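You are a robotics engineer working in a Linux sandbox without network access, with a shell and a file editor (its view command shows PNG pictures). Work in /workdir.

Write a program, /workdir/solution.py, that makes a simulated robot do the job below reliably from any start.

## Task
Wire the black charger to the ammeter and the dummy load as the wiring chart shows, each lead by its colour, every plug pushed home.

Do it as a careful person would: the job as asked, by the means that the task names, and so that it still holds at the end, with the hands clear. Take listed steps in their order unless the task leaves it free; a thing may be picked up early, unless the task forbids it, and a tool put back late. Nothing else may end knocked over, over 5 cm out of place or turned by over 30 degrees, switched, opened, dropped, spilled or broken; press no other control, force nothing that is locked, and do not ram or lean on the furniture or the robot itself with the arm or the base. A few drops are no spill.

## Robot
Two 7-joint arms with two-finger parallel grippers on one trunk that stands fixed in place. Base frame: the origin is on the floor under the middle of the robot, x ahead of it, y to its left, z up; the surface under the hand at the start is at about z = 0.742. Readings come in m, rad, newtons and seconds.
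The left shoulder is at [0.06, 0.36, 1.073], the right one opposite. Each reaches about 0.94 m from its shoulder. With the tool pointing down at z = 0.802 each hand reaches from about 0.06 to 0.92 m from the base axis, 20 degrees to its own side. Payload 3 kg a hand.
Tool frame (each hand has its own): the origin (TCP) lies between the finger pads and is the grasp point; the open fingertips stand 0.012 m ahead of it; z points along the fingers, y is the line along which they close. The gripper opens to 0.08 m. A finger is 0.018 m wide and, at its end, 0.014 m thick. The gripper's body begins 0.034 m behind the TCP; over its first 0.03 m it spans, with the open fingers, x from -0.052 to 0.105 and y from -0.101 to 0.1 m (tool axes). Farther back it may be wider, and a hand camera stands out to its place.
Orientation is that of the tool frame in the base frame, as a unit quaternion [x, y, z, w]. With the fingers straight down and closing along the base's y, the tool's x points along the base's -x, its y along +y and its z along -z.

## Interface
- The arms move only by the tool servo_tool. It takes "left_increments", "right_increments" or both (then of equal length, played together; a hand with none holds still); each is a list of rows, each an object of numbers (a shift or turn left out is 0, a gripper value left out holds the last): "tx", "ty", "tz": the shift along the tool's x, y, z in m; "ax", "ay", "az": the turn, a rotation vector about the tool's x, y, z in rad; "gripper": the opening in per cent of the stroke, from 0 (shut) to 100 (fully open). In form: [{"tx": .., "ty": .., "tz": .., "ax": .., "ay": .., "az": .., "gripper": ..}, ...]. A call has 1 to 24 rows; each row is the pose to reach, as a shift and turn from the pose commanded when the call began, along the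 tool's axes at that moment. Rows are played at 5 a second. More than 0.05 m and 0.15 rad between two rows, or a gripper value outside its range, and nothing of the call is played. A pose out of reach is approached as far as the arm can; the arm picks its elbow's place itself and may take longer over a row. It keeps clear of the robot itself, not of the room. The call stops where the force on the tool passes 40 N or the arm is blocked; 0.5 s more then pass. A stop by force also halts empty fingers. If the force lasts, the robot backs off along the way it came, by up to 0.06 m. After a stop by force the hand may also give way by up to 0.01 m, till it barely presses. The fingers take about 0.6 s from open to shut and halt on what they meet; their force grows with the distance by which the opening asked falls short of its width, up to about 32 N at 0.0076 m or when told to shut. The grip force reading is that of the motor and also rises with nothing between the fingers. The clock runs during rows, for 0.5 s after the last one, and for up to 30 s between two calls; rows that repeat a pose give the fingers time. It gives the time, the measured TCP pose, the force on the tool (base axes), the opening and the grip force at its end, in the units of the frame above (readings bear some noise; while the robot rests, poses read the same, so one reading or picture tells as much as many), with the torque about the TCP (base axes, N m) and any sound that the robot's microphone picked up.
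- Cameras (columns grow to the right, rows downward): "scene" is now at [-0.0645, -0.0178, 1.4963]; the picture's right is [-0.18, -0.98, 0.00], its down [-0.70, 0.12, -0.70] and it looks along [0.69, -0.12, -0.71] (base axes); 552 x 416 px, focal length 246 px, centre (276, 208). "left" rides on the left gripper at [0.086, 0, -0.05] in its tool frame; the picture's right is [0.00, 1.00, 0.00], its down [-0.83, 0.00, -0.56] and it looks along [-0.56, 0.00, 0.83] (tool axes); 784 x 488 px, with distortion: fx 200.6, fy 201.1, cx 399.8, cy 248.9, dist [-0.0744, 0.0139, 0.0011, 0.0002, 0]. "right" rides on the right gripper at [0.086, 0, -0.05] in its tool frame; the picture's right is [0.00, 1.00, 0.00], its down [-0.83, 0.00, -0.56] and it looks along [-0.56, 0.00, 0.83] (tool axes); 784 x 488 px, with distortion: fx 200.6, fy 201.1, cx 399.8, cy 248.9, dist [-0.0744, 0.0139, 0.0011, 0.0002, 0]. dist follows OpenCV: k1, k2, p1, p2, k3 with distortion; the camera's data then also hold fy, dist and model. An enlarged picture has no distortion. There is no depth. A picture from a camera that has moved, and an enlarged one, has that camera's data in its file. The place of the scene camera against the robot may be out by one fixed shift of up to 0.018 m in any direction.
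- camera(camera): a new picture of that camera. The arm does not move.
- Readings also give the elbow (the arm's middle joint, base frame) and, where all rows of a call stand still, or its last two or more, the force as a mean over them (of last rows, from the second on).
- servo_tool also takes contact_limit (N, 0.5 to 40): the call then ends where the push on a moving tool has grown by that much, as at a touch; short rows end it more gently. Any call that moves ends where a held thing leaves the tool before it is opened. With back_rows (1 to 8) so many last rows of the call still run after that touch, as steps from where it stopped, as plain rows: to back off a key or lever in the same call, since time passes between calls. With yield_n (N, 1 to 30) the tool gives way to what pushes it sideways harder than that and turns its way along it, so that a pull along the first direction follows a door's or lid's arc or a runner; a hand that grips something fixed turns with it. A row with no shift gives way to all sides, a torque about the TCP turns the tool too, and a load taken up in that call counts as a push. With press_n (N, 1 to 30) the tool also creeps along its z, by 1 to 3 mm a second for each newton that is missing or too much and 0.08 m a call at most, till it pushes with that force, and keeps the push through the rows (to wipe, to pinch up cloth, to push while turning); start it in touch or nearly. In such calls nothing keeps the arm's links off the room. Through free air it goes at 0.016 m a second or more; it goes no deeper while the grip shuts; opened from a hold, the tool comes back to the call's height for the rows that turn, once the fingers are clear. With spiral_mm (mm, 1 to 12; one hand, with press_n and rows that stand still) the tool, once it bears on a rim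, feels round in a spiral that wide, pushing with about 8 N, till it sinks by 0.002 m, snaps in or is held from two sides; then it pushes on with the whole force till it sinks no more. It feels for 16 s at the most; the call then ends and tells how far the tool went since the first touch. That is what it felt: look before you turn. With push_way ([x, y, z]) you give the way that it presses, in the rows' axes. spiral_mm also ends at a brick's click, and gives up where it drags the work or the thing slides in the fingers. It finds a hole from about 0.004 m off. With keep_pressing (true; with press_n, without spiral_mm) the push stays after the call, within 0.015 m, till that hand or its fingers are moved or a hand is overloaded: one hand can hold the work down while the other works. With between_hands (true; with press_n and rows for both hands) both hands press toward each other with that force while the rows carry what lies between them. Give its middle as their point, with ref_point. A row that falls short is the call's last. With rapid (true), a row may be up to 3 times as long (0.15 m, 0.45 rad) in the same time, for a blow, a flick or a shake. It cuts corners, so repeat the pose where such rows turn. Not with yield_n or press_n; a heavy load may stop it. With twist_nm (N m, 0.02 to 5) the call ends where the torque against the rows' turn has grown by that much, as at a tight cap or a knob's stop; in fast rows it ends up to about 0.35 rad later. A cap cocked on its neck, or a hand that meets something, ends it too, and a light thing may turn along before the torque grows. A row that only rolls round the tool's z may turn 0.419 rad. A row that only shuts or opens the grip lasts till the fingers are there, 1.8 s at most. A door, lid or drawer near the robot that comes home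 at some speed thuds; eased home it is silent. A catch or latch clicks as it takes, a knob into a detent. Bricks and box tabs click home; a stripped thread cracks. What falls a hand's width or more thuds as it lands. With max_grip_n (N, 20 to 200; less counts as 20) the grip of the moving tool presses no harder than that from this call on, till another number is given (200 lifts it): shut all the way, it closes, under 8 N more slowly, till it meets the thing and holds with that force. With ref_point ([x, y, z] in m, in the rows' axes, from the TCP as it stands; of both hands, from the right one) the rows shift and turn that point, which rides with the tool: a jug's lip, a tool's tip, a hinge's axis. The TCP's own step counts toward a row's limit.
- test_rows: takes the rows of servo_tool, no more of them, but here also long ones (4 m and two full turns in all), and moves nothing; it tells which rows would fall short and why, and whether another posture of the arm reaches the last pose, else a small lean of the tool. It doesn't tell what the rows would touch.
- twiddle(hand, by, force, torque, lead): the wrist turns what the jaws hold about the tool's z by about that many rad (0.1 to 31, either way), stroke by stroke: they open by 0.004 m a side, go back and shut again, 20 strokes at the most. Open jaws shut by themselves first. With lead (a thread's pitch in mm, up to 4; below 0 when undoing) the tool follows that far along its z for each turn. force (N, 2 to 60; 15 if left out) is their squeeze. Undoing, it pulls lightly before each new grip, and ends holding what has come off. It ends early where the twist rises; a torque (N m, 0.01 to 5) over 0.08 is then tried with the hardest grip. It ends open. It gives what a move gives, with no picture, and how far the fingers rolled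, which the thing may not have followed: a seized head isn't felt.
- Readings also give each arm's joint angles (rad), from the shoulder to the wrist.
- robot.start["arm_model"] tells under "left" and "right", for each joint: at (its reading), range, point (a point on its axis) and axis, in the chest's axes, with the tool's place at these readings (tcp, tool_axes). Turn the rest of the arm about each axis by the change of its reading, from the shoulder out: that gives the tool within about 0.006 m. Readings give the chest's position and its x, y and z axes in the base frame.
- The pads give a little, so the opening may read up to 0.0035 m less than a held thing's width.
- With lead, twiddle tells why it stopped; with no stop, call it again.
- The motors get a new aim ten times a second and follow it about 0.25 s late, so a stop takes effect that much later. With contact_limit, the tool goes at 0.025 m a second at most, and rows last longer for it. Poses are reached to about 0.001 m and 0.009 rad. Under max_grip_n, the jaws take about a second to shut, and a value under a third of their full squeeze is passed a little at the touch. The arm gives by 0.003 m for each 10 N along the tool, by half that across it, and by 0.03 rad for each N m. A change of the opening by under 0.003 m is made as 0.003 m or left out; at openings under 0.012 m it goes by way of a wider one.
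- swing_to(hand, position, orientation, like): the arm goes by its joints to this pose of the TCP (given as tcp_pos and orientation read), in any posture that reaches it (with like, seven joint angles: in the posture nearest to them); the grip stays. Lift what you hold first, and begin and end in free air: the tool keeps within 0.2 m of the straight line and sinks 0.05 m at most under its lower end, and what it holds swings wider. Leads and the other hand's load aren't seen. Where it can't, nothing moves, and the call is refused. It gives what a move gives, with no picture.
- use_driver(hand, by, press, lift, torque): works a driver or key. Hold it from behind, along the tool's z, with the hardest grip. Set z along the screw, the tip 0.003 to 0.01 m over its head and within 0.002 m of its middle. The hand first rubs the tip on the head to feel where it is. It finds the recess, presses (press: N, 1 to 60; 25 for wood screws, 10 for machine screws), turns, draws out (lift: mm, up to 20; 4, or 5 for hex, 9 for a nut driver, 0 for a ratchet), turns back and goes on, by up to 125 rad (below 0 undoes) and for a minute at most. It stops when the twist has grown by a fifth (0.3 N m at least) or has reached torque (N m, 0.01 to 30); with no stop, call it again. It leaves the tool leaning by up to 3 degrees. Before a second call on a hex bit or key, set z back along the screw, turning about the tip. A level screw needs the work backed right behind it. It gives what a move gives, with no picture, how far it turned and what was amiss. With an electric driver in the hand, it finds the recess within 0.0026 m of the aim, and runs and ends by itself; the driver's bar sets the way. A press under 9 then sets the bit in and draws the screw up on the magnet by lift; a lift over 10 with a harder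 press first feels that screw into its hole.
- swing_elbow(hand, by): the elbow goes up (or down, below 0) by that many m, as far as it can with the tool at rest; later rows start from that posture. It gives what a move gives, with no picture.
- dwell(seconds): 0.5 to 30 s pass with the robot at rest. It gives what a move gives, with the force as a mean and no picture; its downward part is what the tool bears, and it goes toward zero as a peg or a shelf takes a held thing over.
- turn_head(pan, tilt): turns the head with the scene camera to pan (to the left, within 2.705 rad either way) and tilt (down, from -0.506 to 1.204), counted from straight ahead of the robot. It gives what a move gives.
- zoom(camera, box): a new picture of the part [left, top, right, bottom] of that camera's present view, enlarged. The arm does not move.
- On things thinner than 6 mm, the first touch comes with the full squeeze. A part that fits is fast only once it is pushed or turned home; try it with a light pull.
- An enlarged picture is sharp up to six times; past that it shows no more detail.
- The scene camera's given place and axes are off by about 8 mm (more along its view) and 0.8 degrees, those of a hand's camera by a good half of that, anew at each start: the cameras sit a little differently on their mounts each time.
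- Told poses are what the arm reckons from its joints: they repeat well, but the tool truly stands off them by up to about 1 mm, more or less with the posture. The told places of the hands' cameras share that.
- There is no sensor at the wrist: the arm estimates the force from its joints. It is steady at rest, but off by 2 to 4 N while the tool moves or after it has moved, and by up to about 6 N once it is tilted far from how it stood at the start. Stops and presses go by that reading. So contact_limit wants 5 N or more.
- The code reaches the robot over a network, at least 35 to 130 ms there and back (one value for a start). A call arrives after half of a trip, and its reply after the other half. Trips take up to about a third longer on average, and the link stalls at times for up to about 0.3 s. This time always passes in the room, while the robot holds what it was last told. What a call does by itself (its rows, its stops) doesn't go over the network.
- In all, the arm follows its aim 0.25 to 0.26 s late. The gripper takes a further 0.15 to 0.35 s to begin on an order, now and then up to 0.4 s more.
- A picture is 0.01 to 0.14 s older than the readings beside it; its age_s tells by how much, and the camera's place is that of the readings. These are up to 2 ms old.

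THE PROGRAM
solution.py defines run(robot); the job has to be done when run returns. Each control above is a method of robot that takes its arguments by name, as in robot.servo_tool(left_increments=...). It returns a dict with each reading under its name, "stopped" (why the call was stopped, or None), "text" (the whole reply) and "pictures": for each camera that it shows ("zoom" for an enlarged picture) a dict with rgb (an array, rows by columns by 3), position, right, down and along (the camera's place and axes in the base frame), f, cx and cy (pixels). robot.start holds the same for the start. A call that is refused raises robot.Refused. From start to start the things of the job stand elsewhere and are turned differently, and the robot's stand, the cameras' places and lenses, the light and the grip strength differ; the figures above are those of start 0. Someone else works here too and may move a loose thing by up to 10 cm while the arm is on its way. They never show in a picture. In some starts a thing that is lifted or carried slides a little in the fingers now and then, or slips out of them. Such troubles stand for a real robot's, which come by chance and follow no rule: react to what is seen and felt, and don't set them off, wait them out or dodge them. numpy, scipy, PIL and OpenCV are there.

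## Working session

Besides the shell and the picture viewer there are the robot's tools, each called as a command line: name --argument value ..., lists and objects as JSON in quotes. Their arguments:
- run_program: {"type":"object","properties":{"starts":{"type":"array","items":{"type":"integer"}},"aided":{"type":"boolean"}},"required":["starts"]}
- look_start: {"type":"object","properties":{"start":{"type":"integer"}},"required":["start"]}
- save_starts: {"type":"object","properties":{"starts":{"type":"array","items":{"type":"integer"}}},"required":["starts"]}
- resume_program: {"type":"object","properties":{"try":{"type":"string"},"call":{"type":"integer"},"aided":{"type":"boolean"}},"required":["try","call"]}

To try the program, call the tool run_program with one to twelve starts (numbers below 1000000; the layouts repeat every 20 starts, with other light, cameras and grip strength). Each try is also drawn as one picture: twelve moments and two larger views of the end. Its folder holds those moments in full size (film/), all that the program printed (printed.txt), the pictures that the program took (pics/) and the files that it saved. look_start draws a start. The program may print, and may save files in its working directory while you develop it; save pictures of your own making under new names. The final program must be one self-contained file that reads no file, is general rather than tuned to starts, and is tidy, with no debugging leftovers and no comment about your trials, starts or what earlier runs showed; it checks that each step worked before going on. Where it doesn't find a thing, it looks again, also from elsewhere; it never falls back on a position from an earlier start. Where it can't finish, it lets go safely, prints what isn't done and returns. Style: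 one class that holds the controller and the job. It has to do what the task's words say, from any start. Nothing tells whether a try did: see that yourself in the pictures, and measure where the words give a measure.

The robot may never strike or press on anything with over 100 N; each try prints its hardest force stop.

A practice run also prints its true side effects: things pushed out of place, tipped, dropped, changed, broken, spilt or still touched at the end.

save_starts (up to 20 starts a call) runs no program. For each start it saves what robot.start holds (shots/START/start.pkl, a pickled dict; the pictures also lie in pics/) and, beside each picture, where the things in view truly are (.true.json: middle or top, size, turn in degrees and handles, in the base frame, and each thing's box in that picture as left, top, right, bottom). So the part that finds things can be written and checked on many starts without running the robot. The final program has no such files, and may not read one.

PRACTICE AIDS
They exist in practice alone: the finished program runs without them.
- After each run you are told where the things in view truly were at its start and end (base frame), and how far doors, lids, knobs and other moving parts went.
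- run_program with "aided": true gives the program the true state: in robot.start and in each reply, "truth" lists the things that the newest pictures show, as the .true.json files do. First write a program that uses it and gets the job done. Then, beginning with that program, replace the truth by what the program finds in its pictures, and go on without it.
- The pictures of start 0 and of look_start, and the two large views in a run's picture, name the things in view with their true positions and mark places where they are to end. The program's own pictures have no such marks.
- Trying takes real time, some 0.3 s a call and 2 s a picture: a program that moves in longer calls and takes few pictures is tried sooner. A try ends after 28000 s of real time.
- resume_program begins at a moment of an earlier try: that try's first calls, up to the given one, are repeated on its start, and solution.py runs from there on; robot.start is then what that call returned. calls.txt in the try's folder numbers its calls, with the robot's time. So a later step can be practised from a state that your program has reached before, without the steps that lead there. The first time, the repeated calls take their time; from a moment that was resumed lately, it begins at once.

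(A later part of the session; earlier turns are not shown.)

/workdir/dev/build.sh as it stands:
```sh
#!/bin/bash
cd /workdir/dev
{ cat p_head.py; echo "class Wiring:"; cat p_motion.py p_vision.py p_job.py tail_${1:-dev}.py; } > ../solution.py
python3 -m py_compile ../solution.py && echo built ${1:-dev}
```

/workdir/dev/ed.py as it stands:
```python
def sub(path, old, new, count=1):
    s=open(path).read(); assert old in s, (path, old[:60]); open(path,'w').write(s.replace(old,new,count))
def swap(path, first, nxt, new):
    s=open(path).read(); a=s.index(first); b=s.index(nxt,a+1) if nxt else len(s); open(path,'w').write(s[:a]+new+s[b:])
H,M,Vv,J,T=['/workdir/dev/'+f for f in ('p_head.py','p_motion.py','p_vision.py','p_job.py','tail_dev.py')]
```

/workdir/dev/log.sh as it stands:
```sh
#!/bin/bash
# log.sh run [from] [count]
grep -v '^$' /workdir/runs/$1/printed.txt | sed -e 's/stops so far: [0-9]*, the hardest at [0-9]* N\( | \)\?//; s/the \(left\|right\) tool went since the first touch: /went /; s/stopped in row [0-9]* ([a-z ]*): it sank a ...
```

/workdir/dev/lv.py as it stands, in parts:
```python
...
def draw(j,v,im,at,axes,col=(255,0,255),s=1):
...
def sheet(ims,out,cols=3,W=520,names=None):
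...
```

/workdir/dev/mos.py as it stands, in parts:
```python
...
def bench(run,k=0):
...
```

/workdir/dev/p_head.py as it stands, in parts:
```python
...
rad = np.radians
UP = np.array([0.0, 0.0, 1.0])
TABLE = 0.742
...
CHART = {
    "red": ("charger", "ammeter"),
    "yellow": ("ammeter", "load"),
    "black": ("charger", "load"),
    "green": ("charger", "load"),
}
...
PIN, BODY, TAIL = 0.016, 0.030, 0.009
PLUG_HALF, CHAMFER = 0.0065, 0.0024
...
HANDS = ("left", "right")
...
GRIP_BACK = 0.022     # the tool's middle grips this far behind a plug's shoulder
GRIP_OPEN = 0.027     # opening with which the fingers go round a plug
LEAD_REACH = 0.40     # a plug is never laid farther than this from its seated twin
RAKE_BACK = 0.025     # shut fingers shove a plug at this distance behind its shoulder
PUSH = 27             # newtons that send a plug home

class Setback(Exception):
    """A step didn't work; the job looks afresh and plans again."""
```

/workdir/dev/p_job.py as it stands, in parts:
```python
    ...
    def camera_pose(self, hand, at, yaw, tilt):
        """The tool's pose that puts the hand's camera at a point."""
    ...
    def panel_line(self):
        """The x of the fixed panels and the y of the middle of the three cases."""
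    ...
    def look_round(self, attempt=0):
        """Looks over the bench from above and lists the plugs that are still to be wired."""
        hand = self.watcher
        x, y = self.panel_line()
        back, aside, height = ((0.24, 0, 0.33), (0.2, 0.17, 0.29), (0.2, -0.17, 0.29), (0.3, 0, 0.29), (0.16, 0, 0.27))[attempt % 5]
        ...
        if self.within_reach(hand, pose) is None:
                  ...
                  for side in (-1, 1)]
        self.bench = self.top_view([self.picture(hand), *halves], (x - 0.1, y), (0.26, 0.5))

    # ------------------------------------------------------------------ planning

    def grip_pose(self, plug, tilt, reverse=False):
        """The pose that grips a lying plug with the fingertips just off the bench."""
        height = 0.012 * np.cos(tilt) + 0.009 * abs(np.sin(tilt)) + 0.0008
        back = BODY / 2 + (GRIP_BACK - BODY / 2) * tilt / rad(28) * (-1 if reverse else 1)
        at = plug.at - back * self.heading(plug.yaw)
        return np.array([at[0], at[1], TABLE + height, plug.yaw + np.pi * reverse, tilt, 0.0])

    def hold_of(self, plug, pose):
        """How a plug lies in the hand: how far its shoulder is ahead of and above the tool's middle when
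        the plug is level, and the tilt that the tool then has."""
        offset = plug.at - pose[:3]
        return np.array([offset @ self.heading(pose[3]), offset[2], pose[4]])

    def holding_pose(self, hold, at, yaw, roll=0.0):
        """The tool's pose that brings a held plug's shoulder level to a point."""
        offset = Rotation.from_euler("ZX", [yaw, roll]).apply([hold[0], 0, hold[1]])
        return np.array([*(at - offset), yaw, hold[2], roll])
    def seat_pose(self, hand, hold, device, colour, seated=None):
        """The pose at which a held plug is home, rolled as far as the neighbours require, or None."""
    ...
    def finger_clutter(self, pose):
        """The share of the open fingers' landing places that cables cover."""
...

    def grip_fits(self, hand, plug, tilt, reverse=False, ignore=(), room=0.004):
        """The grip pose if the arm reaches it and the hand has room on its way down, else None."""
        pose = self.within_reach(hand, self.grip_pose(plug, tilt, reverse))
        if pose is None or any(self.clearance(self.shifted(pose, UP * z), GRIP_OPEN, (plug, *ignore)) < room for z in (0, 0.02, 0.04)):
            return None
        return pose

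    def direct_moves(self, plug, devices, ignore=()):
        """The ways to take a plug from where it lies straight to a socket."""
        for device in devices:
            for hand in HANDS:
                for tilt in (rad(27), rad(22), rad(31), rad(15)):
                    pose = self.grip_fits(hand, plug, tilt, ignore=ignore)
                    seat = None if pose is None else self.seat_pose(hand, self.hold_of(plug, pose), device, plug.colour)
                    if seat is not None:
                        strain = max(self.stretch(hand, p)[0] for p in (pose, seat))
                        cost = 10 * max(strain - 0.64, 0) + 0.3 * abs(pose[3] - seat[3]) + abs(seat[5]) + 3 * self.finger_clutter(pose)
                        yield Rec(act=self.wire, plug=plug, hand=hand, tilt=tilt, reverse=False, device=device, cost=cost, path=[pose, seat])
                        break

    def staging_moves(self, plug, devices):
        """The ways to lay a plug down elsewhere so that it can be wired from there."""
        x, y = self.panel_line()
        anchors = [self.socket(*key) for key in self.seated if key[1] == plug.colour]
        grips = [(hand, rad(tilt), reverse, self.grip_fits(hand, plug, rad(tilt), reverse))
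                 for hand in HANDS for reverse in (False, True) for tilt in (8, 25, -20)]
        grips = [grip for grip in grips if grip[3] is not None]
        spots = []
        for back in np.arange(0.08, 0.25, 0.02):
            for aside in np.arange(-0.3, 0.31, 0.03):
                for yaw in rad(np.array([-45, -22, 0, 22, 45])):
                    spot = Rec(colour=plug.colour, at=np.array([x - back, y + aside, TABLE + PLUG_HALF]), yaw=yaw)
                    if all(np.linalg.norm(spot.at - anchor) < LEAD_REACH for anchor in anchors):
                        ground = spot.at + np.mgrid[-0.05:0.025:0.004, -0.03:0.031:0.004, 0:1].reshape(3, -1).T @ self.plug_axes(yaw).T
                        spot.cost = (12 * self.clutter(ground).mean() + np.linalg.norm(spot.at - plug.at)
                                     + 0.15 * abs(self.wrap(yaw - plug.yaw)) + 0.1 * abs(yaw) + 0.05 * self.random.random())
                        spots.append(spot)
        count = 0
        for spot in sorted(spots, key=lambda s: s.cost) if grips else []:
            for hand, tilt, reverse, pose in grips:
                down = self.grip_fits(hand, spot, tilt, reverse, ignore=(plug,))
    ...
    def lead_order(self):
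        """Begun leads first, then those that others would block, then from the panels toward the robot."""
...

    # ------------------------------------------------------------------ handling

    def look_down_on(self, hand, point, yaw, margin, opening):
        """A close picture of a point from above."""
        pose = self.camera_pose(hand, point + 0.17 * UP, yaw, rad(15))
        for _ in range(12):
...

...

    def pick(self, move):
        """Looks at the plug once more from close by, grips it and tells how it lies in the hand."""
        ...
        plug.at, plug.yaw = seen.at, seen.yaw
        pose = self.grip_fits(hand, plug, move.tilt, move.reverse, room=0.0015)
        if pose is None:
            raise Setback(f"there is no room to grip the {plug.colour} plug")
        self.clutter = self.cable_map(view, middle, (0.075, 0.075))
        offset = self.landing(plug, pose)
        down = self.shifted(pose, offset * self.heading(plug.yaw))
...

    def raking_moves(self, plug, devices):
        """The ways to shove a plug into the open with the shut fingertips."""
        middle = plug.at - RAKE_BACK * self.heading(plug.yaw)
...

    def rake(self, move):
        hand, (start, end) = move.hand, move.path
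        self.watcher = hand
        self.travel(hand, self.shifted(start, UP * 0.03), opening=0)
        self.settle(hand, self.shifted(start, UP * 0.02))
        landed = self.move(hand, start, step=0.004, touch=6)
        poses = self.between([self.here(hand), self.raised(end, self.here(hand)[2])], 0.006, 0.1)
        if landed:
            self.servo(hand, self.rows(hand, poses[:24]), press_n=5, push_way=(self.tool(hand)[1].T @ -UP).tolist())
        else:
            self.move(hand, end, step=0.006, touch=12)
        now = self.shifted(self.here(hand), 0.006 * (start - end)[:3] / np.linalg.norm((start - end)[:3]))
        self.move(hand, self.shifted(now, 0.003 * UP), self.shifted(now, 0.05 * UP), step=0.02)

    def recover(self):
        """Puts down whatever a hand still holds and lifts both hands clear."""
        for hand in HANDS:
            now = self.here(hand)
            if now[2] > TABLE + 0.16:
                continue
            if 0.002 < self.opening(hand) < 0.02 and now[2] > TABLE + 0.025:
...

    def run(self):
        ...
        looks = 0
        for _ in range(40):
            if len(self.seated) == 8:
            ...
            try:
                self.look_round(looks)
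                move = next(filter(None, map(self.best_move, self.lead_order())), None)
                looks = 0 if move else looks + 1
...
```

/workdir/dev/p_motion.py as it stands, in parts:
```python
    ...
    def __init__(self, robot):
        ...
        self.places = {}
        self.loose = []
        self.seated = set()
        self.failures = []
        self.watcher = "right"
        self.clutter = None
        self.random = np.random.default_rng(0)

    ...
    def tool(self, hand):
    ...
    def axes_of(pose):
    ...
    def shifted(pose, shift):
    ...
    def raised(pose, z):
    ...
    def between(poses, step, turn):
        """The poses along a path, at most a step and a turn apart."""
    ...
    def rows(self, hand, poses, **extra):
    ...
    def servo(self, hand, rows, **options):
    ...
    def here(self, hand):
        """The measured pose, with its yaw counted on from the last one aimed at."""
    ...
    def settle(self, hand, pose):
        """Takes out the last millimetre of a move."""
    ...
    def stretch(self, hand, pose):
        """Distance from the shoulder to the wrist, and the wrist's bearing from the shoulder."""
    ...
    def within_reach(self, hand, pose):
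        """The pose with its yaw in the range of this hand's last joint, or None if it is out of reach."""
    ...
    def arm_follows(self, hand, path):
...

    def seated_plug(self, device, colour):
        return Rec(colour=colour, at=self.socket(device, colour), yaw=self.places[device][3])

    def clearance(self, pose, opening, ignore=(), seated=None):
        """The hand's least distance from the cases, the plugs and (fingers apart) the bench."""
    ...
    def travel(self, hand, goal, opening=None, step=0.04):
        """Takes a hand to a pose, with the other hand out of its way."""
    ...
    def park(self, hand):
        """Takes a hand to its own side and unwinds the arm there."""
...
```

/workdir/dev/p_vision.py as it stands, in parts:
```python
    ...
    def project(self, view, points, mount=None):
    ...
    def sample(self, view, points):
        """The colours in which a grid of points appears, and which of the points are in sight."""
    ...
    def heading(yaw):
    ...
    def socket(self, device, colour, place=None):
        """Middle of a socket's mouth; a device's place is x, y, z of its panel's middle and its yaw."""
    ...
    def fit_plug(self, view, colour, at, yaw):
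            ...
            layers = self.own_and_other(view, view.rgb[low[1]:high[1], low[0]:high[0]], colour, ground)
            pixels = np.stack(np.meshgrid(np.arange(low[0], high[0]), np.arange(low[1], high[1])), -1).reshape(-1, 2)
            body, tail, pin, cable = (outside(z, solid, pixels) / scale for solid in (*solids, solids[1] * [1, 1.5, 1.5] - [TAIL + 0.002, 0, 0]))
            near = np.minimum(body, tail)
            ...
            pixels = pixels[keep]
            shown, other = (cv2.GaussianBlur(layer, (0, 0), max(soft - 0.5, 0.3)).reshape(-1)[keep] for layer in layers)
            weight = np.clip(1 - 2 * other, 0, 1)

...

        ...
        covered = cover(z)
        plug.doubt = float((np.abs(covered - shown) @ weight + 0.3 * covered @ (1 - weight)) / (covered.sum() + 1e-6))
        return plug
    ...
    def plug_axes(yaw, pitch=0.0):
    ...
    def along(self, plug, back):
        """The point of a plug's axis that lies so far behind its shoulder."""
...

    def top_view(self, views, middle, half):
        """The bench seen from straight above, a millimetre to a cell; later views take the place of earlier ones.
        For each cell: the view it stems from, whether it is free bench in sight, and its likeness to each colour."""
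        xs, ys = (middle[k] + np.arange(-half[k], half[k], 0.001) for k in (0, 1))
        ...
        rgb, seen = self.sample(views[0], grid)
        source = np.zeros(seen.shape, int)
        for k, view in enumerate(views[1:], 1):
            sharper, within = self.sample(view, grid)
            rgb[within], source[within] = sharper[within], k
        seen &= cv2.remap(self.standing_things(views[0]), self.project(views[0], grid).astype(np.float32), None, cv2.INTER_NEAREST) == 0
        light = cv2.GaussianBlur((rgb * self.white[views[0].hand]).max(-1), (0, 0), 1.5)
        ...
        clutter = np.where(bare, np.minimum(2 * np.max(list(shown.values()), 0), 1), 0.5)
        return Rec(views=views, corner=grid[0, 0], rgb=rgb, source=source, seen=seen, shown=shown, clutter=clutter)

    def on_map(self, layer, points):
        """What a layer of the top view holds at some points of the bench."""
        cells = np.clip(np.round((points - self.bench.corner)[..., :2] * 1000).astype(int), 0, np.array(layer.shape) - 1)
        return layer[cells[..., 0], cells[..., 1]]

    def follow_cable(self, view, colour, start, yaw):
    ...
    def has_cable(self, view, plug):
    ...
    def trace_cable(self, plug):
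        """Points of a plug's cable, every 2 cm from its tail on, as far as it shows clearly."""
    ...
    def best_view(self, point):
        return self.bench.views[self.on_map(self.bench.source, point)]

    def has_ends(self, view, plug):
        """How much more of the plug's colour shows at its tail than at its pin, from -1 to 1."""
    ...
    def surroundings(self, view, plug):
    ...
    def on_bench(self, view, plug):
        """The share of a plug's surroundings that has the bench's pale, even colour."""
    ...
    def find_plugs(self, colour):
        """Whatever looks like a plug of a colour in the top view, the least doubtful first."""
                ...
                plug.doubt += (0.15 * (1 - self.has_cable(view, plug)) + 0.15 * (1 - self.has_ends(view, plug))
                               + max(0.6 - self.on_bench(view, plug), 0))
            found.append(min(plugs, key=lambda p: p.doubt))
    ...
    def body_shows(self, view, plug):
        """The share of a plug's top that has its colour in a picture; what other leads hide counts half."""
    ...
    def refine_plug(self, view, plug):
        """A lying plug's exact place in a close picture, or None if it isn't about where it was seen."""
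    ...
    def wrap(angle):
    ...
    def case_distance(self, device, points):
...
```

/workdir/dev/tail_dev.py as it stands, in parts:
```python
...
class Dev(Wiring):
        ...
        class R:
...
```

```bash
cd /workdir/dev; python3 t_find.py 010_start8:{40,42,45,49,51,53,56,58,60,63,67,71,72} 010_start1:{38,44,57}; cat > t5.py <<'E'
from t_find import *
ims=[]
for r,c,k in (('011_start4','black',1),('011_start10','black',1),('011_start6','black',1),('011_start9','red',2),('011_start7','yellow',2),('011_start3','black',2),('011_start2','red',1),('011_start10','red',1)):
    j,d=bench(r); p=j.find_plugs(c)[k]; v=j.best_view(p.at); im=bgr(v); q=j.project(v,j.along(p,0.015)); S=5
    im=cv2.resize(im,None,fx=S,fy=S,interpolation=cv2.INTER_CUBIC); draw(j,v,im,p.at,j.plug_axes(p.yaw),s=S)
    ims.append(cv2.getRectSubPix(im,(400,300),(float(q[0]*S),float(q[1]*S)))); print(r,c,p.doubt,j.has_cable(v,p),j.has_ends(v,p),j.on_bench(v,p))
sheet(ims,'/workdir/pics/s.png',4,330)
E
python3 t5.py
```

```text
010_start8:40  r0:0.96(352) y2:0.14(1),0.18(1),1.01(325) b0:0.48(142) g2:0.16(1),0.19(1) 1.5s
010_start8:42  r0:0.90(351) y2:0.13(0),0.16(1),0.89(327) b0:0.53(138) g2:0.45(5) 1.3s
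010_start8:45  r0:0.54(89) y2:0.16(2),0.35(1),0.94(319) b0:0.76(276) g2:0.47(6) 1.4s
010_start8:49  r0:0.51(68) y1:0.41(2),0.48(17) b0:0.81(276) g2:0.45(6) 1.4s
010_start8:51  r0:0.51(86) y1:0.31(1),0.46(10) b0:0.71(214) g2:0.49(4) 1.1s
010_start8:53  r0:0.48(60) y1:0.31(1),0.44(28) b0:0.75(211) g2:0.27(4),0.43(5) 1.4s
010_start8:56  r0:0.52(68) y1:0.45(3),0.52(27) b0:0.79(275) g2:0.53(8) 1.5s
010_start8:58  r0:0.49(88) y1:0.30(1),0.43(21) b0:0.64(217) g2:0.48(4) 1.1s
010_start8:60  r0:0.47(60) y1:0.33(1),0.43(28) b0:0.73(211) g2:0.28(4) 1.2s
010_start8:63  r0:0.49(69) y1:0.43(2),0.45(17) b0:0.81(275) g2:0.11(0),0.13(1) 1.7s
010_start8:67  r0:0.51(55) y1:0.48(1),0.76(68) b0:0.81(33) g1:0.12(0),0.68(83) 1.5s
010_start8:71  r0:0.49(49) y1:0.36(1),0.42(24) b0:0.62(42) g0:0.72(57) 1.4s
010_start8:72  r0:0.36(88) y1:0.38(12),0.43(76) b0:0.89(67) g0:0.38(181) 1.1s
010_start1:38  r1:0.26(2),0.95(351) y0:0.54(54) b0:0.69(300) g2:0.08(1),0.12(0),0.64(247) 2.0s
010_start1:44  r1:0.24(2),0.97(351) y0:0.76(91) b0:0.80(305) g2:0.09(0),0.13(0),0.59(155) 2.2s
010_start1:57  r1:0.26(2),0.94(352) y0:0.46(52) b0:0.73(332) g0: 1.3s
011_start4 black 0.398177473045432 0.01573323472707575 0.43315866589546204 0.9761904761904762
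011_start10 black 0.38137856344764365 1.0 0.4711008071899414 1.0
011_start6 black 0.2771194294429396 0.0 1.0 1.0
011_start9 red 0.3553150816676412 1.0 0.6539624929428101 0.5357142857142857
011_start7 yellow 0.4643984753547198 1.0 0.5964578986167908 0.8452380952380952
011_start3 black 0.4680905703327506 0.4221392427579301 0.5754991769790649 0.5
011_start2 red 0.21085487698606886 0.005943839918095146 0.9826927185058594 0.9880952380952381
011_start10 red 0.2157819552297386 0.0 0.8327139616012573 0.9642857142857143
```

View /workdir/pics/s.png

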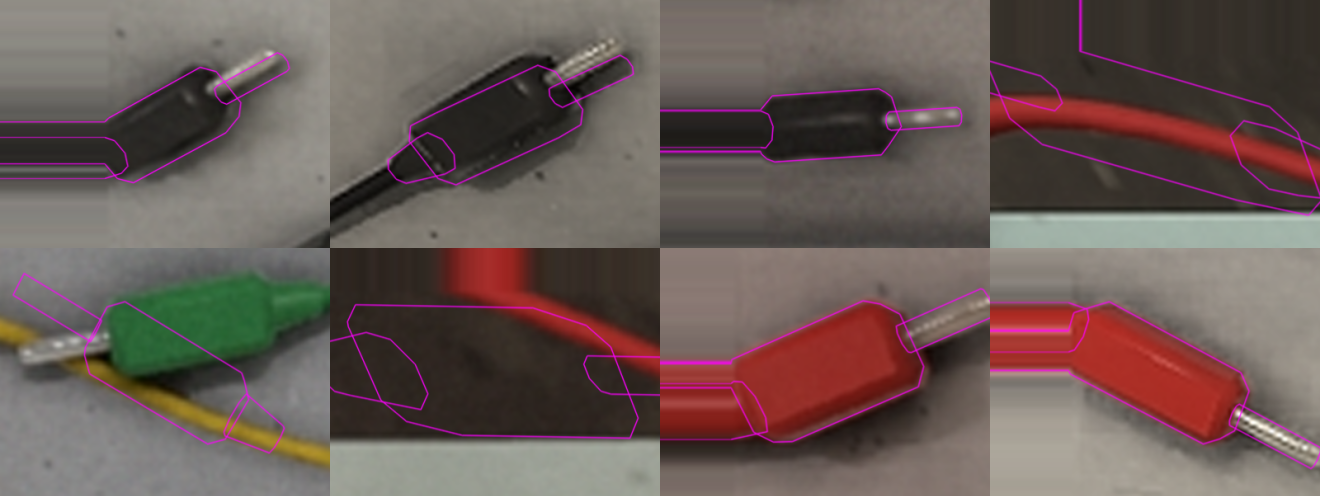

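```bash
cd /workdir/dev; python3 - <<'E'
from ed import *
sub(Vv,'''        return self.bench.views[self.on_map(self.bench.source, point)]
''','''        """The sharpest of the top view's pictures that shows a point with its surroundings."""
        around = point + 0.05 * np.array([[(1, 0, 0), (0, 1, 0), (-1, 0, 0), (0, -1, 0)]])
        return next((view for view in self.bench.views[:0:-1] if self.sample(view, around)[1].all()), self.bench.views[0])
''')
sub(Vv,'''        source = np.zeros(seen.shape, int)
        for k, view in enumerate(views[1:], 1):
            sharper, within = self.sample(view, grid)
            rgb[within], source[within] = sharper[within], k
''','''        for view in views[1:]:
            sharper, within = self.sample(view, grid)
            rgb[within] = sharper[within]
''')
sub(Vv,"rgb=rgb, source=source, seen=seen,","rgb=rgb, seen=seen,")
sub(Vv,"For each cell: the view it stems from, whether it is free bench in sight, and its likeness to each colour.","For each cell it holds the likeness to each lead's colour, and how far anything covers the bench.")
sub(Vv,'''    def on_map(self, layer, points):
        """What a layer of the top view holds at some points of the bench."""
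        cells = np.clip(np.round((points - self.bench.corner)[..., :2] * 1000).astype(int), 0, np.array(layer.shape) - 1)
        return layer[cells[..., 0], cells[..., 1]]
''','''    def clutter(self, points):
        """How far cables or other things cover some points of the bench, from 0 to 1."""
        cells = np.clip(np.round((points - self.bench.corner)[..., :2] * 1000).astype(int), 0, np.array(self.bench.clutter.shape) - 1)
        return self.bench.clutter[cells[..., 0], cells[..., 1]]
''')
sub(Vv,'''            pixels = np.stack(np.meshgrid(np.arange(low[0], high[0]), np.arange(low[1], high[1])), -1).reshape(-1, 2)
''','''            stride = max(1, int(0.0008 * scale))
            pixels = np.stack(np.meshgrid(np.arange(low[0], high[0], stride), np.arange(low[1], high[1], stride)), -1).reshape(-1, 2)
''')
sub(Vv,"max(soft - 0.5, 0.3)).reshape(-1)[keep] for layer in layers)","max(soft - 0.5, 0.3))[::stride, ::stride].reshape(-1)[keep] for layer in layers)")
sub(Vv,"+ 0.3 * covered @ (1 - weight))","+ 0.4 * covered @ (1 - weight))")
sub(Vv,"max(0.6 - self.on_bench(view, plug), 0))","max(0.65 - self.on_bench(view, plug), 0))")
sub(M,"        self.clutter = None\n","        self.mirages = []\n        self.bench = None\n")
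sub(M,'''    def seated_plug(''','''    def free_sockets(self, colour=None):
        return [(device, c) for c in CHART for device in CHART[c] if (device, c) not in self.seated and colour in (None, c)]

    def seated_plug(''')
sub(J,'''(x - 0.1, y), (0.26, 0.5))

''','''(x - 0.1, y), (0.26, 0.5))
        self.loose = [plug for colour in CHART if self.free_sockets(colour) for plug in self.likely_plugs(colour)]

    def likely_plugs(self, colour):
        """The loose plugs of a lead: what shows now, and what was seen before and may be half hidden now."""
        found = self.find_plugs(colour)
        for plug in found:
            if plug.doubt > 0.25:
                plug.doubt += 0.2 * sum(c == colour and np.linalg.norm(at - self.middle(plug)) < 0.012 for c, at in self.mirages)
        for old in [plug for plug in self.loose if plug.colour == colour]:
            same = [plug for plug in found if np.linalg.norm(self.middle(plug) - self.middle(old)) < 0.008]
            shows = self.body_shows(self.best_view(old.at), old)
            if not same and shows > 0.5:
                old.doubt, old.sure = max(old.doubt, 0.4), False
                found.append(old)
            elif same and old.sure and same[0].doubt > 0.25 and shows > 0.55:
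                found = [old if plug is same[0] else plug for plug in found]
        return sorted((plug for plug in found if plug.doubt < 0.6), key=lambda p: p.doubt)[:len(self.free_sockets(colour))]

''')
sub(Vv,'''    def top_view(''','''    def middle(self, plug):
        return self.along(plug, BODY / 2)

    def top_view(''')
swap(J,'    def grip_fits','    # ------------------------------------------------------------------ handling','''    def grip_fits(self, hand, plug, tilt, reverse=False, ignore=(), room=0.004):
        """The grip pose if the arm reaches it and the hand has room on its way down, else None."""
        pose = self.within_reach(hand, self.grip_pose(plug, tilt, reverse))
        if pose is None or any(self.clearance(self.shifted(pose, UP * z), GRIP_OPEN, (plug, *ignore)) < room for z in (0, 0.02, 0.04)):
            return None
        return pose

    def grips(self, plug, ignore=(), room=0.004):
        """All ways to take hold of a plug, whether or not it can then be wired."""
        for hand, reverse, tilt in product(HANDS, (False, True), rad(np.array([8, 25, -20]))):
            pose = self.grip_fits(hand, plug, tilt, reverse, ignore, room)
            if pose is not None:
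                yield hand, tilt, reverse, pose

    def nearest_case(self, point):
        """The distance of a point from the nearest case, and that case's yaw."""
        return min((self.case_distance(device, point), place[3]) for device, place in self.places.items())

    def gap(self, plug, other):
        """The least distance between the axes of two plugs."""
        one, two = (self.along(p, np.linspace(-PIN, BODY + TAIL, 8)) for p in (plug, other))
        return np.linalg.norm(one[:, None] - two, axis=-1).min()

    @staticmethod
    def moved(plug, shift):
        return Rec(colour=plug.colour, at=plug.at + shift, yaw=plug.yaw)

    def in_the_way(self, spot, plug):
        """Whether a plug that is put on a spot lies where another one still has to be raked out."""
        for other in self.stuck:
            room, yaw = self.nearest_case(self.middle(other))
            lane = [self.moved(other, -s * self.heading(yaw)) for s in np.arange(0, OPEN_GROUND - room + 0.01, 0.02)]
            if other is not plug and any(self.gap(spot, place) < 0.04 for place in lane):
                return True
        return False

    def seat_fits(self, socket, seated):
        holds = [np.array([GRIP_BACK, -0.009, rad(tilt)]) for tilt in (27, 31)]
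        return any(self.seat_pose(hand, hold, *socket, seated) is not None for hold in holds for hand in HANDS)

    def obstructs(self, socket):
        """Whether a plug in this socket would leave the hand no room at one that is still free."""
        return any(not self.seat_fits(other, self.seated | {socket}) and self.seat_fits(other, self.seated)
                   for other in self.free_sockets() if other != socket)

    def direct_moves(self, plug, devices, ignore=()):
        """The ways to take a plug from where it lies straight to a socket."""
        for device, hand in product(devices, HANDS):
            for tilt in (rad(27), rad(22), rad(31), rad(15)):
                pose = self.grip_fits(hand, plug, tilt, ignore=ignore)
                seat = None if pose is None else self.seat_pose(hand, self.hold_of(plug, pose), device, plug.colour)
                if seat is not None:
                    strain = max(self.stretch(hand, p)[0] for p in (pose, seat))
                    cost = (10 * max(strain - 0.64, 0) + 0.3 * abs(pose[3] - seat[3]) + abs(seat[5]) + 3 * self.finger_clutter(pose)
                            + 3 * np.linalg.norm((seat - pose)[:3]) + 4 * self.nearest_case(plug.at)[0])
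                    yield Rec(act=self.wire, plug=plug, hand=hand, tilt=tilt, reverse=False, device=device, cost=cost, path=[pose, seat])
                    break

    def staging_moves(self, plug, devices):
        """The ways to lay a plug down elsewhere so that it can be wired from there."""
        x, y = self.panel_line()
        anchors = [self.socket(*key) for key in self.seated if key[1] == plug.colour]
        grips = list(self.grips(plug))
        spots = []
        for back, aside, yaw in product(np.arange(0.08, 0.22, 0.02), np.arange(-0.3, 0.31, 0.03), rad(np.arange(-66, 67, 22))):
            spot = Rec(colour=plug.colour, at=np.array([x - back, y + aside, TABLE + PLUG_HALF]), yaw=yaw)
            if grips and np.linalg.norm(spot.at - plug.at) > 0.03 and all(np.linalg.norm(spot.at - at) < LEAD_REACH for at in anchors):
                ground = spot.at + np.mgrid[-0.05:0.025:0.004, -0.03:0.031:0.004, 0:1].reshape(3, -1).T @ self.plug_axes(yaw).T
                spot.cost = (8 * self.clutter(ground).mean() + 2 * np.linalg.norm(spot.at - plug.at)
                             + 0.1 * abs(self.wrap(yaw - plug.yaw)) + 0.05 * abs(yaw) + 0.05 * self.random.random())
                spots.append(spot)
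        count = 0
        for spot in sorted(spots, key=lambda s: s.cost)[:300]:
            for hand, tilt, reverse, pose in [] if self.in_the_way(spot, plug) else grips:
                down = self.grip_fits(hand, spot, tilt, reverse, ignore=(plug,), room=0.008)
                if down is not None and abs(down[3] - pose[3]) < rad(200):
                    if any(self.stretch(m.hand, m.path[0])[0] < 0.675 for m in self.direct_moves(spot, devices, ignore=(plug,))):
                        count += 1
                        yield Rec(act=self.relay, plug=plug, hand=hand, tilt=tilt, reverse=reverse, path=[pose, down],
                                  cost=spot.cost + 3 * self.finger_clutter(pose))
                    break
            if count >= 4:
                return

    def rake_entry(self, hand, plug, point, way, yaw, wanted):
        """Where the shut fingertips can come down beyond a point, as near to the wanted gap as there is room for.
        Gives the poses of the descent and the gap, or None."""
        for gap, tilt in product(np.arange(wanted, 0.001, -0.002), rad(np.array([12, 20, 27, 33]))):
            heel = 0.012 * np.sin(tilt) + 0.009 * np.cos(tilt) * (way @ self.heading(yaw))
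            at = point - (gap + 0.014 * abs(way @ self.heading(yaw + np.pi / 2))) * way - heel * self.heading(yaw)
            height = 0.012 * np.cos(tilt) + 0.009 * np.sin(tilt) + 0.001
            start = self.within_reach(hand, np.array([at[0], at[1], TABLE + height, yaw, tilt, 0]))
            if start is None or self.clearance(start, 0, (plug,)) < 0.0015:
                continue
            descent = [self.shifted(start, 0.015 * UP - s * self.axes_of(start)[:, 2]) for s in (0.05, 0.033, 0.017, 0)]
            if all(self.clearance(pose, 0, (plug,)) > 0.0015 for pose in descent):
                return [descent[0], descent[-1], start], gap
        return None

    def raking_moves(self, plug, devices):
        """The ways to shove a plug, or tow it by its cable, to where it can be gripped. Each names the plug
        that it would run into, if any."""
        room, yaw = self.nearest_case(self.middle(plug))
        others = [other for other in self.loose if other is not plug]
        handles = [(self.along(plug, 0.023), 0.016), (self.along(plug, 0.046), 0.01)] + [(at, 0.01) for at in self.trace_cable(plug)[1:]]
        for turn in rad(np.array([180, 155, 205, 130, 230] + [90, 270, 45, 315, 0] * int(room > 0.08))):
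            way = self.heading(yaw + turn)
            ends = []
            for length in np.arange(0.03, 0.155, 0.015):
                spot = self.moved(plug, length * way)
                if spot.at[0] > self.panel_line()[0] - 0.25 and next(self.grips(spot, self.loose, 0.012), None):
                    lane = [self.moved(plug, s * way) for s in np.arange(0.015, length, 0.015)]
                    blocker = next((other for other in others if self.gap(spot, other) < 0.04
                                    or any(self.gap(place, other) < min(0.022, self.gap(plug, other) - 0.002) for place in lane)), None)
                    ends.append((2 * length + 0.5 * self.in_the_way(spot, plug) + (blocker is not None), length, blocker))
            if not ends:
                continue
            cost, length, blocker = min(ends, key=lambda end: end[0])
            for hand, (point, wanted) in product(HANDS, handles):
                entry = self.rake_entry(hand, plug, point, way, yaw, wanted)
                if entry is not None:
                    descent, gap = entry
                    slack = max(np.linalg.norm(point - plug.at) - 0.03, 0)
                    end = self.shifted(descent[-1], (gap - 0.5 * wanted + length + 0.6 * slack) * way)
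                    if self.within_reach(hand, end) is not None and all(
                            self.clearance(pose, 0, self.loose) > 0.0015 for pose in self.between([descent[-1], end], 0.015, 1)):
                        ground = descent[-1][:3] + np.mgrid[-0.008:0.009:0.002, -0.014:0.015:0.002, 0:1].reshape(3, -1).T
                        yield Rec(act=self.rake, plug=plug, hand=hand, path=[descent[-1], end], descent=descent, blocker=blocker,
                                  cost=cost + 0.15 * abs(turn - np.pi) + 3 * slack + 0.6 * (1 - gap / wanted) + self.clutter(ground).mean()
                                  + self.stretch(hand, descent[-1])[0] + 0.25 * self.setbacks_at(plug) * self.random.random())

    def setbacks_at(self, plug):
        return sum(colour == plug.colour and np.linalg.norm(at - plug.at) < 0.015 for colour, at in self.failures)

    def best_move(self, kind, plugs, devices, patience):
        """The cheapest move of a kind that the arm can follow, leaving out plugs at which too many have failed."""
        moves = [move for plug in plugs if self.setbacks_at(plug) < patience for move in kind(plug, devices)]
        for move in sorted(moves, key=lambda m: m.cost + 0.3 * self.setbacks_at(m.plug))[:8]:
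            self.park(HANDS[1 - HANDS.index(move.hand)])
            path = [self.shifted(pose, UP * z) for pose in move.path for z in (0.07, 0, 0.07)]
            if self.arm_follows(move.hand, path[:-1]):
                return move
        return None

    def freeing_move(self, plugs):
        """Rakes a plug into the open, or first lays aside another that is in the way of that."""
        move = self.best_move(self.raking_moves, plugs, None, 7)
        if move and move.blocker:
            devices = [device for device, _ in self.free_sockets(move.blocker.colour)]
            return self.best_move(self.staging_moves, [move.blocker], devices, 2) or move
        return move

    def next_move(self):
        """While no plugs stand in the way, all loose ones are brought into the open. Then they are wired lead by
        lead, from the panels toward the robot: straight to a socket if that can be done, else by way of a better spot."""
        def room(plug):
            return self.nearest_case(self.middle(plug))[0]

        self.stuck = [plug for plug in self.loose if not next(self.grips(plug, self.loose), None)]
        for plug in sorted(self.stuck, key=room, reverse=True):
            move = self.freeing_move([plug])
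            if move:
                return move
        harmless = [socket for socket in self.free_sockets() if not self.obstructs(socket)]
        leads = {plug.colour: [p for p in self.loose if p.colour == plug.colour] for plug in self.loose}
        order = sorted(leads, key=lambda c: (min(p.doubt for p in leads[c]) > 0.35, len(self.free_sockets(c)), min(map(room, leads[c]))))
        for sockets in (harmless, self.free_sockets()):
            for colour in order:
                devices = [device for device, c in sockets if c == colour]
                move = devices and (self.best_move(self.direct_moves, leads[colour], devices, 2)
                                    or self.best_move(self.staging_moves, leads[colour], devices, 3) or self.freeing_move(leads[colour]))
                if move:
                    return move
        return None

''')
swap(J,'    def raking_moves(self, plug, devices):\n        """The ways to shove a plug into the open','    def recover','''    def rake(self, move):
        hand, (start, end) = move.hand, move.path
        self.watcher = hand
        if move.plug.doubt > 0.35 and not move.plug.sure:
            self.inspect(hand, move.plug, start[3], 0.005)
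        self.failures.append((move.plug.colour, move.plug.at))
        self.travel(hand, move.descent[0], opening=0)
        if self.move(hand, move.descent[1], step=0.006, touch=8):
            self.move(hand, move.descent[0], step=0.015)
            raise Setback(f"something is in the way of the fingers over the {move.plug.colour} plug")
        self.settle(hand, move.descent[1])
        if self.move(hand, start, step=0.003, touch=6) and self.here(hand)[2] > start[2] + 0.002:
            poses = self.between([self.here(hand), self.raised(end, self.here(hand)[2])], 0.006, 0.1)
            self.servo(hand, self.rows(hand, poses[:24]), press_n=5, push_way=(self.tool(hand)[1].T @ -UP).tolist())
        else:
            self.move(hand, self.raised(end, max(end[2], self.here(hand)[2])), step=0.005, touch=12)
        now = self.shifted(self.here(hand), 0.008 * (start - end)[:3] / np.linalg.norm((start - end)[:3]))
        self.move(hand, self.shifted(now, 0.003 * UP), self.shifted(now, 0.02 * UP), self.shifted(now, 0.06 * UP), step=0.02)

''')
sub(J,"pose = self.camera_pose(hand, point + 0.17 * UP, yaw, rad(15))","pose = self.camera_pose(hand, point + 0.17 * UP, yaw, rad(-5))")
swap(J,'    def pick(self, move):','        pose = self.grip_fits(hand, plug, move.tilt','''    def inspect(self, hand, plug, yaw, tolerance):
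        """Corrects a plug's place from a close picture; it is a setback if the plug is farther off than a tolerance."""
        middle = self.middle(plug)
        view = self.look_down_on(hand, middle, yaw, 0.06, GRIP_OPEN)
        self.bench = self.top_view([view], middle, (0.075, 0.075))
        near = [p for p in self.find_plugs(plug.colour) if p.doubt < 0.55 and np.linalg.norm(self.middle(p) - middle) < 0.025]
        seen = self.refine_plug(view, near[0]) if near else None
        if seen is None:
            self.mirages.append((plug.colour, middle))
            self.loose = [other for other in self.loose if other is not plug]
            raise Setback(f"no {plug.colour} plug lies where one seemed to be")
        off = np.linalg.norm(seen.at - plug.at)
        plug.at, plug.yaw, plug.doubt, plug.sure = seen.at, seen.yaw, min(plug.doubt, 0.2), True
        if off > tolerance:
            raise Setback(f"the {plug.colour} plug doesn't lie as it was seen")

    def pick(self, move):
        """Looks at the plug once more from close by, grips it and tells how it lies in the hand."""
        hand, plug = move.hand, move.plug
        self.watcher = hand
        self.inspect(hand, plug, move.path[0][3], 0.015)
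''')
sub(J,"        self.clutter = self.cable_map(view, middle, (0.075, 0.075))\n","")
sub(J,"move = next(filter(None, map(self.best_move, self.lead_order())), None)","move = self.next_move()")
sub(J,"for _ in range(40):","for _ in range(60):")
sub(M,"        self.loose = []\n","        self.loose, self.stuck = [], []\n")
sub(H,"RAKE_BACK = 0.025     # shut fingers shove a plug at this distance behind its shoulder\n","OPEN_GROUND = 0.12    # this far from the cases a plug can be gripped however it is turned\n")
E
./build.sh; cat > t_plan.py <<'E'
from t_find import *
def show(m): return None if not m else '%s %s %s %s c%.2f %s'%(m.act.__name__,m.plug.colour,m.hand[0],getattr(m,'device',''),m.cost,[np.r_[p[:2].round(3),np.degrees(p[3:]).round()].tolist() for p in m.path])
if __name__=='__main__':
  ims=[]
  for a in sys.argv[1:]:
    r,_,k=a.partition(':'); j,d=old(V(r,'%03d_*'%int(k))[0]) if r<'011' else bench(r,int(k or 0))
    j.loose=[p for c in CHART if j.free_sockets(c) for p in j.likely_plugs(c)]; j.park=lambda h:None; j.arm_follows=lambda h,p:True
    t=time.time(); m=j.next_move(); print(a,'stuck',[(p.colour[0],round(float(j.nearest_case(j.middle(p))[0]),3)) for p in j.stuck],'obs',[s for s in j.free_sockets() if j.obstructs(s)],show(m),'%.1fs'%(time.time()-t))
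E
python3 t_plan.py 011_start{0,2,3,4,5,6,7,9,10,11} 010_start8:{13,40,42,71} 010_start1:{13,57}
```

```text
built dev
011_start0 stuck [('r', 0.064)] obs [] relay red r  c0.60 [[0.646, -0.223, 87.0, 8.0, 0.0], [0.562, -0.243, 44.0, 8.0, 0.0]] 0.6s
011_start2 stuck [('y', 0.087), ('y', 0.042), ('b', 0.097)] obs [] relay black l  c0.21 [[0.511, -0.016, -88.0, 8.0, 0.0], [0.469, 0.014, -114.0, 8.0, 0.0]] 0.7s
011_start3 stuck [('y', 0.079), ('b', 0.081), ('b', 0.038)] obs [] rake black r  c1.02 [[0.64, -0.047, -1.0, 12.0, 0.0], [0.547, -0.155, -1.0, 12.0, 0.0]] 0.8s
011_start4 stuck [('b', 0.05), ('g', 0.095)] obs [('charger', 'green')] relay yellow l  c0.53 [[0.425, -0.006, -70.0, 8.0, 0.0], [0.368, -0.041, -66.0, 8.0, 0.0]] 1.0s
011_start5 stuck [('y', 0.08), ('b', 0.04), ('b', 0.084)] obs [] rake black r  c0.67 [[0.548, -0.22, 0.0, 12.0, 0.0], [0.467, -0.258, 0.0, 12.0, 0.0]] 0.7s
011_start6 stuck [('y', 0.076), ('b', 0.078), ('b', 0.033)] obs [] rake black r  c0.61 [[0.549, -0.085, 0.0, 12.0, 0.0], [0.466, -0.085, 0.0, 12.0, 0.0]] 0.7s
011_start7 stuck [('b', 0.093), ('b', 0.048)] obs [] rake black r  c1.07 [[0.61, -0.074, 0.0, 12.0, 0.0], [0.61, 0.039, 0.0, 12.0, 0.0]] 0.8s
011_start9 stuck [('y', 0.093), ('y', 0.053), ('b', 0.074), ('b', 0.033)] obs [] rake yellow l  c0.61 [[0.634, 0.202, -1.0, 12.0, 0.0], [0.566, 0.203, -1.0, 12.0, 0.0]] 0.6s
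011_start10 stuck [] obs [('charger', 'green')] wire black r load c1.52 [[0.52, -0.129, 113.0, 27.0, 0.0], [0.632, -0.143, 0.0, 27.0, 0.0]] 0.4s
011_start11 stuck [('b', 0.085), ('b', 0.039)] obs [] rake black r  c0.68 [[0.594, -0.241, 0.0, 12.0, 0.0], [0.505, -0.283, 0.0, 12.0, 0.0]] 0.6s
010_start8:13 stuck [('g', 0.099), ('g', 0.053)] obs [] rake green l  c0.49 [[0.518, 0.261, 4.0, 12.0, 0.0], [0.45, 0.257, 4.0, 12.0, 0.0]] 0.8s
010_start8:40 stuck [('g', 0.099), ('g', 0.053)] obs [] rake green l  c0.49 [[0.518, 0.261, 4.0, 12.0, 0.0], [0.451, 0.257, 4.0, 12.0, 0.0]] 0.7s
010_start8:42 stuck [] obs [] relay yellow l  c0.54 [[0.508, 0.138, -128.0, -20.0, 0.0], [0.47, 0.108, -66.0, -20.0, 0.0]] 0.4s
010_start8:71 stuck [] obs [] relay yellow l  c1.27 [[0.544, 0.107, -134.0, -20.0, 0.0], [0.47, 0.138, -66.0, -20.0, 0.0]] 0.1s
010_start1:13 stuck [('y', 0.087), ('b', 0.086)] obs [] relay yellow l  c0.22 [[0.572, -0.068, -83.0, 8.0, 0.0], [0.518, -0.09, -66.0, 8.0, 0.0]] 0.9s
010_start1:57 stuck [('r', 0.067)] obs [] rake red r  c0.98 [[0.66, -0.257, 0.0, 12.0, 0.0], [0.58, -0.258, 0.0, 12.0, 0.0]] 0.7s
```

```bash
cd /workdir; grep -n 'spiral' runs/010_start8/calls.txt | cut -c1-160; X='landing\|swing\|picked\|look\|no move' W=170 dev/log.sh 010_start8 4 22
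```

```text
[ 49.8] MOVE wire red right charger cost 0.43 [[0.437, 0.008, 0.758, 85.699, 27, 0], [0.579, 0.193, 0.793, 3.847, 27, 0]] 5.1s
[ 69.8] hold was [22.1198 -8.8 27.0149] true [23.4 -9.8 27. ] -0.4 w 0.0122
[ 71.2] * went [0.0138, -0.0002, 0.0004] | heard: snap | sank
[ 75.8] INSERT snapped True off [ 2.3 -1.5 0.5] F [-0.5 -2.9 -1. ]
[ 84.5] MOVE wire red right ammeter cost 0.68 [[0.388, 0.012, 0.758, 76.228, 31, 0], [0.632, 0.097, 0.793, -0.099, 31, 16]] 2.1s
[ 107] hold was [22.8378 -8.9 30.7825] true [22.9 -9.2 30.6] 0.8 w 0.0122
[ 108.4] * went [0.012, -0.0002, 0.0004] | heard: snap | sank
[ 112.7] INSERT snapped True off [ 0.3 -0.3 -0.3] F [-3.4 -2.5 -2.2]
[ 121.4] MOVE wire black right load cost 0.59 [[0.515, -0.117, 0.758, 112.905, 27, 0], [0.633, -0.144, 0.793, 0.251, 27, 0]] 1.7s
[ 144.6] hold was [21.9112 -9. 27.0491] true [ 21.7 -10.1 23. ] 0.3 w 0.0122
[ 148] * went [0.0117, 0.0003, 0.0005] | heard: snap | sank
[ 152.5] INSERT snapped True off [ 0. -0.1 0.1] F [-2.4 -2. -0.5]
[ 172.3] MOVE relay black left cost 0.31 [[0.551, -0.087, 0.757, -65.851, 25, 0], [0.508, -0.117, 0.757, -135, 25, 0]] 14.7s
Trying again: the black plug doesn't lie as it was seen
[ 187.3] MOVE relay black left cost 0.34 [[0.551, -0.086, 0.757, -66.087, 25, 0], [0.506, -0.084, 0.757, -158, 25, 0]] 1.9s
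Trying again: the black plug doesn't lie as it was seen
[ 201.8] MOVE relay black left cost 0.31 [[0.551, -0.086, 0.757, -65.908, 25, 0], [0.508, -0.117, 0.757, -135, 25, 0]] 1.7s
Trying again: the black plug doesn't lie as it was seen
[ 221.6] MOVE rake black right cost 0.28 [[0.584, -0.101, 0.757, 0.251, 12, 0], [0.539, -0.101, 0.757, 0.251, 12, 0]] 4.6s
[ 237.2] MOVE wire black right charger cost 0.70 [[0.523, -0.096, 0.758, 114.586, 27, 0], [0.576, 0.237, 0.793, 3.847, 27, 0]] 1.4s
[ 261.5] hold was [21.6482 -8.9 27.0174] true [21.4 -9.6 22.9] 0.4 w 0.0122
[ 263.9] * went [0.0137, -0.001, 0.0005] | sank
```

```bash
cd /workdir; X='landing\|swing\|picked\|look\|no move\|MOVE\|Trying' W=150 dev/log.sh 010_start8 13 30 | grep -v 'hold was'; head -c 600 runs/010_start8/calls.txt; awk '$0~/ 26[0-9]\.| 27[0-9]\./' runs/010_start8/calls.txt | cut -c1-130 | head -20
```

```text
[ 263.9] * went [0.0137, -0.001, 0.0005] | sank
[ 267.8] * heard: snap
[ 270.4] INSERT snapped True off [ 6.4 1.4 -0.9] F [-26.4 -5.7 0.8]
[ 363.6] * went [0.0114, 0.0001, 0.0001] | heard: snap | sank
[ 368.2] INSERT snapped True off [ 0.8 -0.5 0.1] F [ 1.9 -1. 2.1]
[ 441.2] * TOUCH row 5
[ 473.8] * went [0.0115, 0.0001, 0.0005] | heard: snap | sank
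[ 478] INSERT snapped True off [-0.4 -0.7 -0. ] F [ 1.9 -0.1 1.8]
[ 514] * went [0.0395, 0.0084, -0.0005] | heard: snap | sank
[ 523] INSERT snapped True off [37. 6.7 -1.7] F [ 3.5 -1.4 1.4]
end
1 2.6 s servo_tool
2 5.2 s servo_tool
3 5.3 s camera
4 5.5 s zoom
5 7.6 s servo_tool
6 7.8 s camera
7 10.8 s servo_tool
8 10.9 s camera
9 14.7 s servo_tool
10 14.8 s camera
11 17.5 s servo_tool
12 17.6 s camera
13 21.1 s servo_tool
14 21.2 s camera
15 25.1 s servo_tool
16 28.4 s servo_tool
17 28.5 s camera
18 31.5 s servo_tool
19 31.6 s camera
20 35.3 s servo_tool
21 35.4 s camera
22 38.1 s servo_tool
23 38.3 s camera
24 41.9 s servo_tool
25 42.0 s camera
26 44.3 s servo_tool
27 44.5 s camera
28 44.6 s zoom
29 49.8 s servo_tool
30 50.0 s test_rows
31 55.3 s servo_tool
32 55.4 s zoom
33 58.5 s 137 261.5 s servo_tool
138 261.6 s zoom
139 262.9 s servo_tool
140 263.9 s servo_tool
141 267.8 s servo_tool
142 270.4 s servo_tool
143 272.6 s servo_tool
144 274.2 s servo_tool
145 276.1 s servo_tool
146 279.5 s servo_tool
147 279.6 s camera
148 279.8 s zoom
```

```bash
cd /workdir/dev; cat > tail_exp.py <<'E'

np.set_printoptions(precision=1, suppress=True, linewidth=220)
def run(robot):
    hand='right'; R=[robot.start]
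    def tool(): return np.array(R[0][hand+'_tcp_pos']), Rotation.from_quat(R[0][hand+'_orientation']).as_matrix()
    p0,ax=tool(); way=np.array([np.cos(0.067),np.sin(0.067),0]); w=ax.T@way; F=Rotation.from_euler('Z',0.067).as_matrix()
    def do(tag,rows,**k):
        R[0]=r=robot.servo_tool(**{hand+'_increments':rows},**k)
        print(tag,'%.1f'%r['time_s'],F.T@(tool()[0]-p0)*1000,F.T@r[hand+'_force'],'SNAP' if 'snap' in r['text'] else '',(r['stopped'] or '')[:50])
    do('rest',[{}]*2)
    do('spiral',[{}]*5,press_n=10,push_way=w.tolist(),spiral_mm=4)
    for k in range(12):
        do('step',[dict(zip(('tx','ty','tz'),map(float,w*0.001)))]*2)
    for k in range(5):
        do('back',[dict(zip(('tx','ty','tz'),map(float,-w*0.001)))]*2)
    print('\n'*3000+'end')
E
./build.sh exp
```

```text
built exp
```

resume_program --try "010_start8" --call 140 --aided true

```text
start 8: the program ran to its end; ended at 286 s after 19 calls; force stops 0; side effects: wr black lead b is still touched; picture: runs/012_start8/film.png
truly, at the start (base frame, m): red test lead middle [0.405, -0.127, 0.744]; red banana plug middle [0.392, 0.023, 0.748], turned -93.0 degrees; red banana plug middle [0.438, 0.02, 0.748], turned -95.0 degrees; black test lead middle [0.59, -0.233, 0.744]; black banana plug middle [0.509, -0.106, 0.748], turned -72.0 degrees; black banana plug middle [0.551, -0.088, 0.748], turned -74.0 degrees; yellow test lead middle [0.62, 0.238, 0.744]; yellow banana plug middle [0.508, 0.138, 0.748], turned -129.0 degrees; yellow banana plug middle [0.544, 0.109, 0.748], turned -130.0 degrees; green test lead middle [0.497, 0.397, 0.744]; green banana plug middle [0.498, 0.247, 0.748], turned -88.0 degrees; green banana plug middle [0.544, 0.254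, 0.748], turned -84.0 degrees; tested charger middle [0.725, 0.246, 0.786], turned -86.0 degrees; nut spinner middle [0.556, 0.452, 0.758], turned 1.0 degrees; brown return box left side middle [0.526, -0.349, 0.741], turned to 0.0 degrees (shut 90.0, open 0.0); brown return box left back ear middle [0.593, -0.35, 0.741], turned to 0.0 degrees (shut 90.0, open 0.0)
truly, at the end (base frame, m): red test lead middle [0.535, 0.071, 0.757]; red banana plug middle [0.643, 0.099, 0.784], turned -89.0 degrees; red banana plug middle [0.592, 0.192, 0.784], turned 98.0 degrees; black test lead middle [0.539, 0.04, 0.767]; black banana plug middle [0.643, -0.144, 0.784], turned -32.0 degrees; black banana plug middle [0.589, 0.236, 0.784], turned 58.0 degrees; yellow test lead middle [0.62, 0.238, 0.744]; yellow banana plug middle [0.508, 0.138, 0.748], turned -129.0 degrees; yellow banana plug middle [0.544, 0.109, 0.748], turned -130.0 degrees; green test lead middle [0.497, 0.397, 0.744]; green banana plug middle [0.498, 0.247, 0.748], turned -88.0 degrees; green banana plug middle [0.544, 0.254, 0.748], turned -84.0 degrees; tested charger middle [0.727, 0.246, 0.786], turned -86.0 degrees; nut spinner middle [0.556, 0.452, 0.758], turned 1.0 degrees; red bus bar middle [0.544, 0.555, 0.755], turned -87.0 degrees; cream insulating barrier middle [0.624, 0.555, 0.753], turned -93.0 degrees
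truly, parts that move: brown return box left side turns from 90 (shut) to 0 (open) degrees: 0 at the start, 0 to 0 on the way, 0 at the end; brown return box left back ear turns from 90 (shut) to 0 (open) degrees: 0 at the start, 0 to 0 on the way, 0 at the end; brown return box inner wall turns from 90 (shut) to 0 (open) degrees: 0 at the start, 0 to 0 on the way, 0 at the end; brown return box right front ear turns from 90 (shut) to 0 (open) degrees: -0 at the start, -0 to -0 on the way, -0 at the end; brown return box wall top turns from 90 (shut) to 0 (open) degrees: -0 at the start, -0 to -0 on the way, 0 at the end; brown return box front wall turns from 90 (shut) to 0 (open) degrees: -0 at the start, -0 to -0 on the way, -0 at the end; brown return box left front ear turns from 90 (shut) to 0 (open) degrees: -0 at the start, -0 to -0 on the way, -0 at the end; brown return box left lid wing turns from 90 (shut) to 0 (open) degrees: 0 at the start, 0 to 0 on the way, 0 at the end






















































































































































































































































































































































































































































































































































































































































































































































































































































































































































































































































































































































































































































































































































































































































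









































































































































































































































































































































































































































































































































































































































































































































































































































































































































































































































































































































end
```

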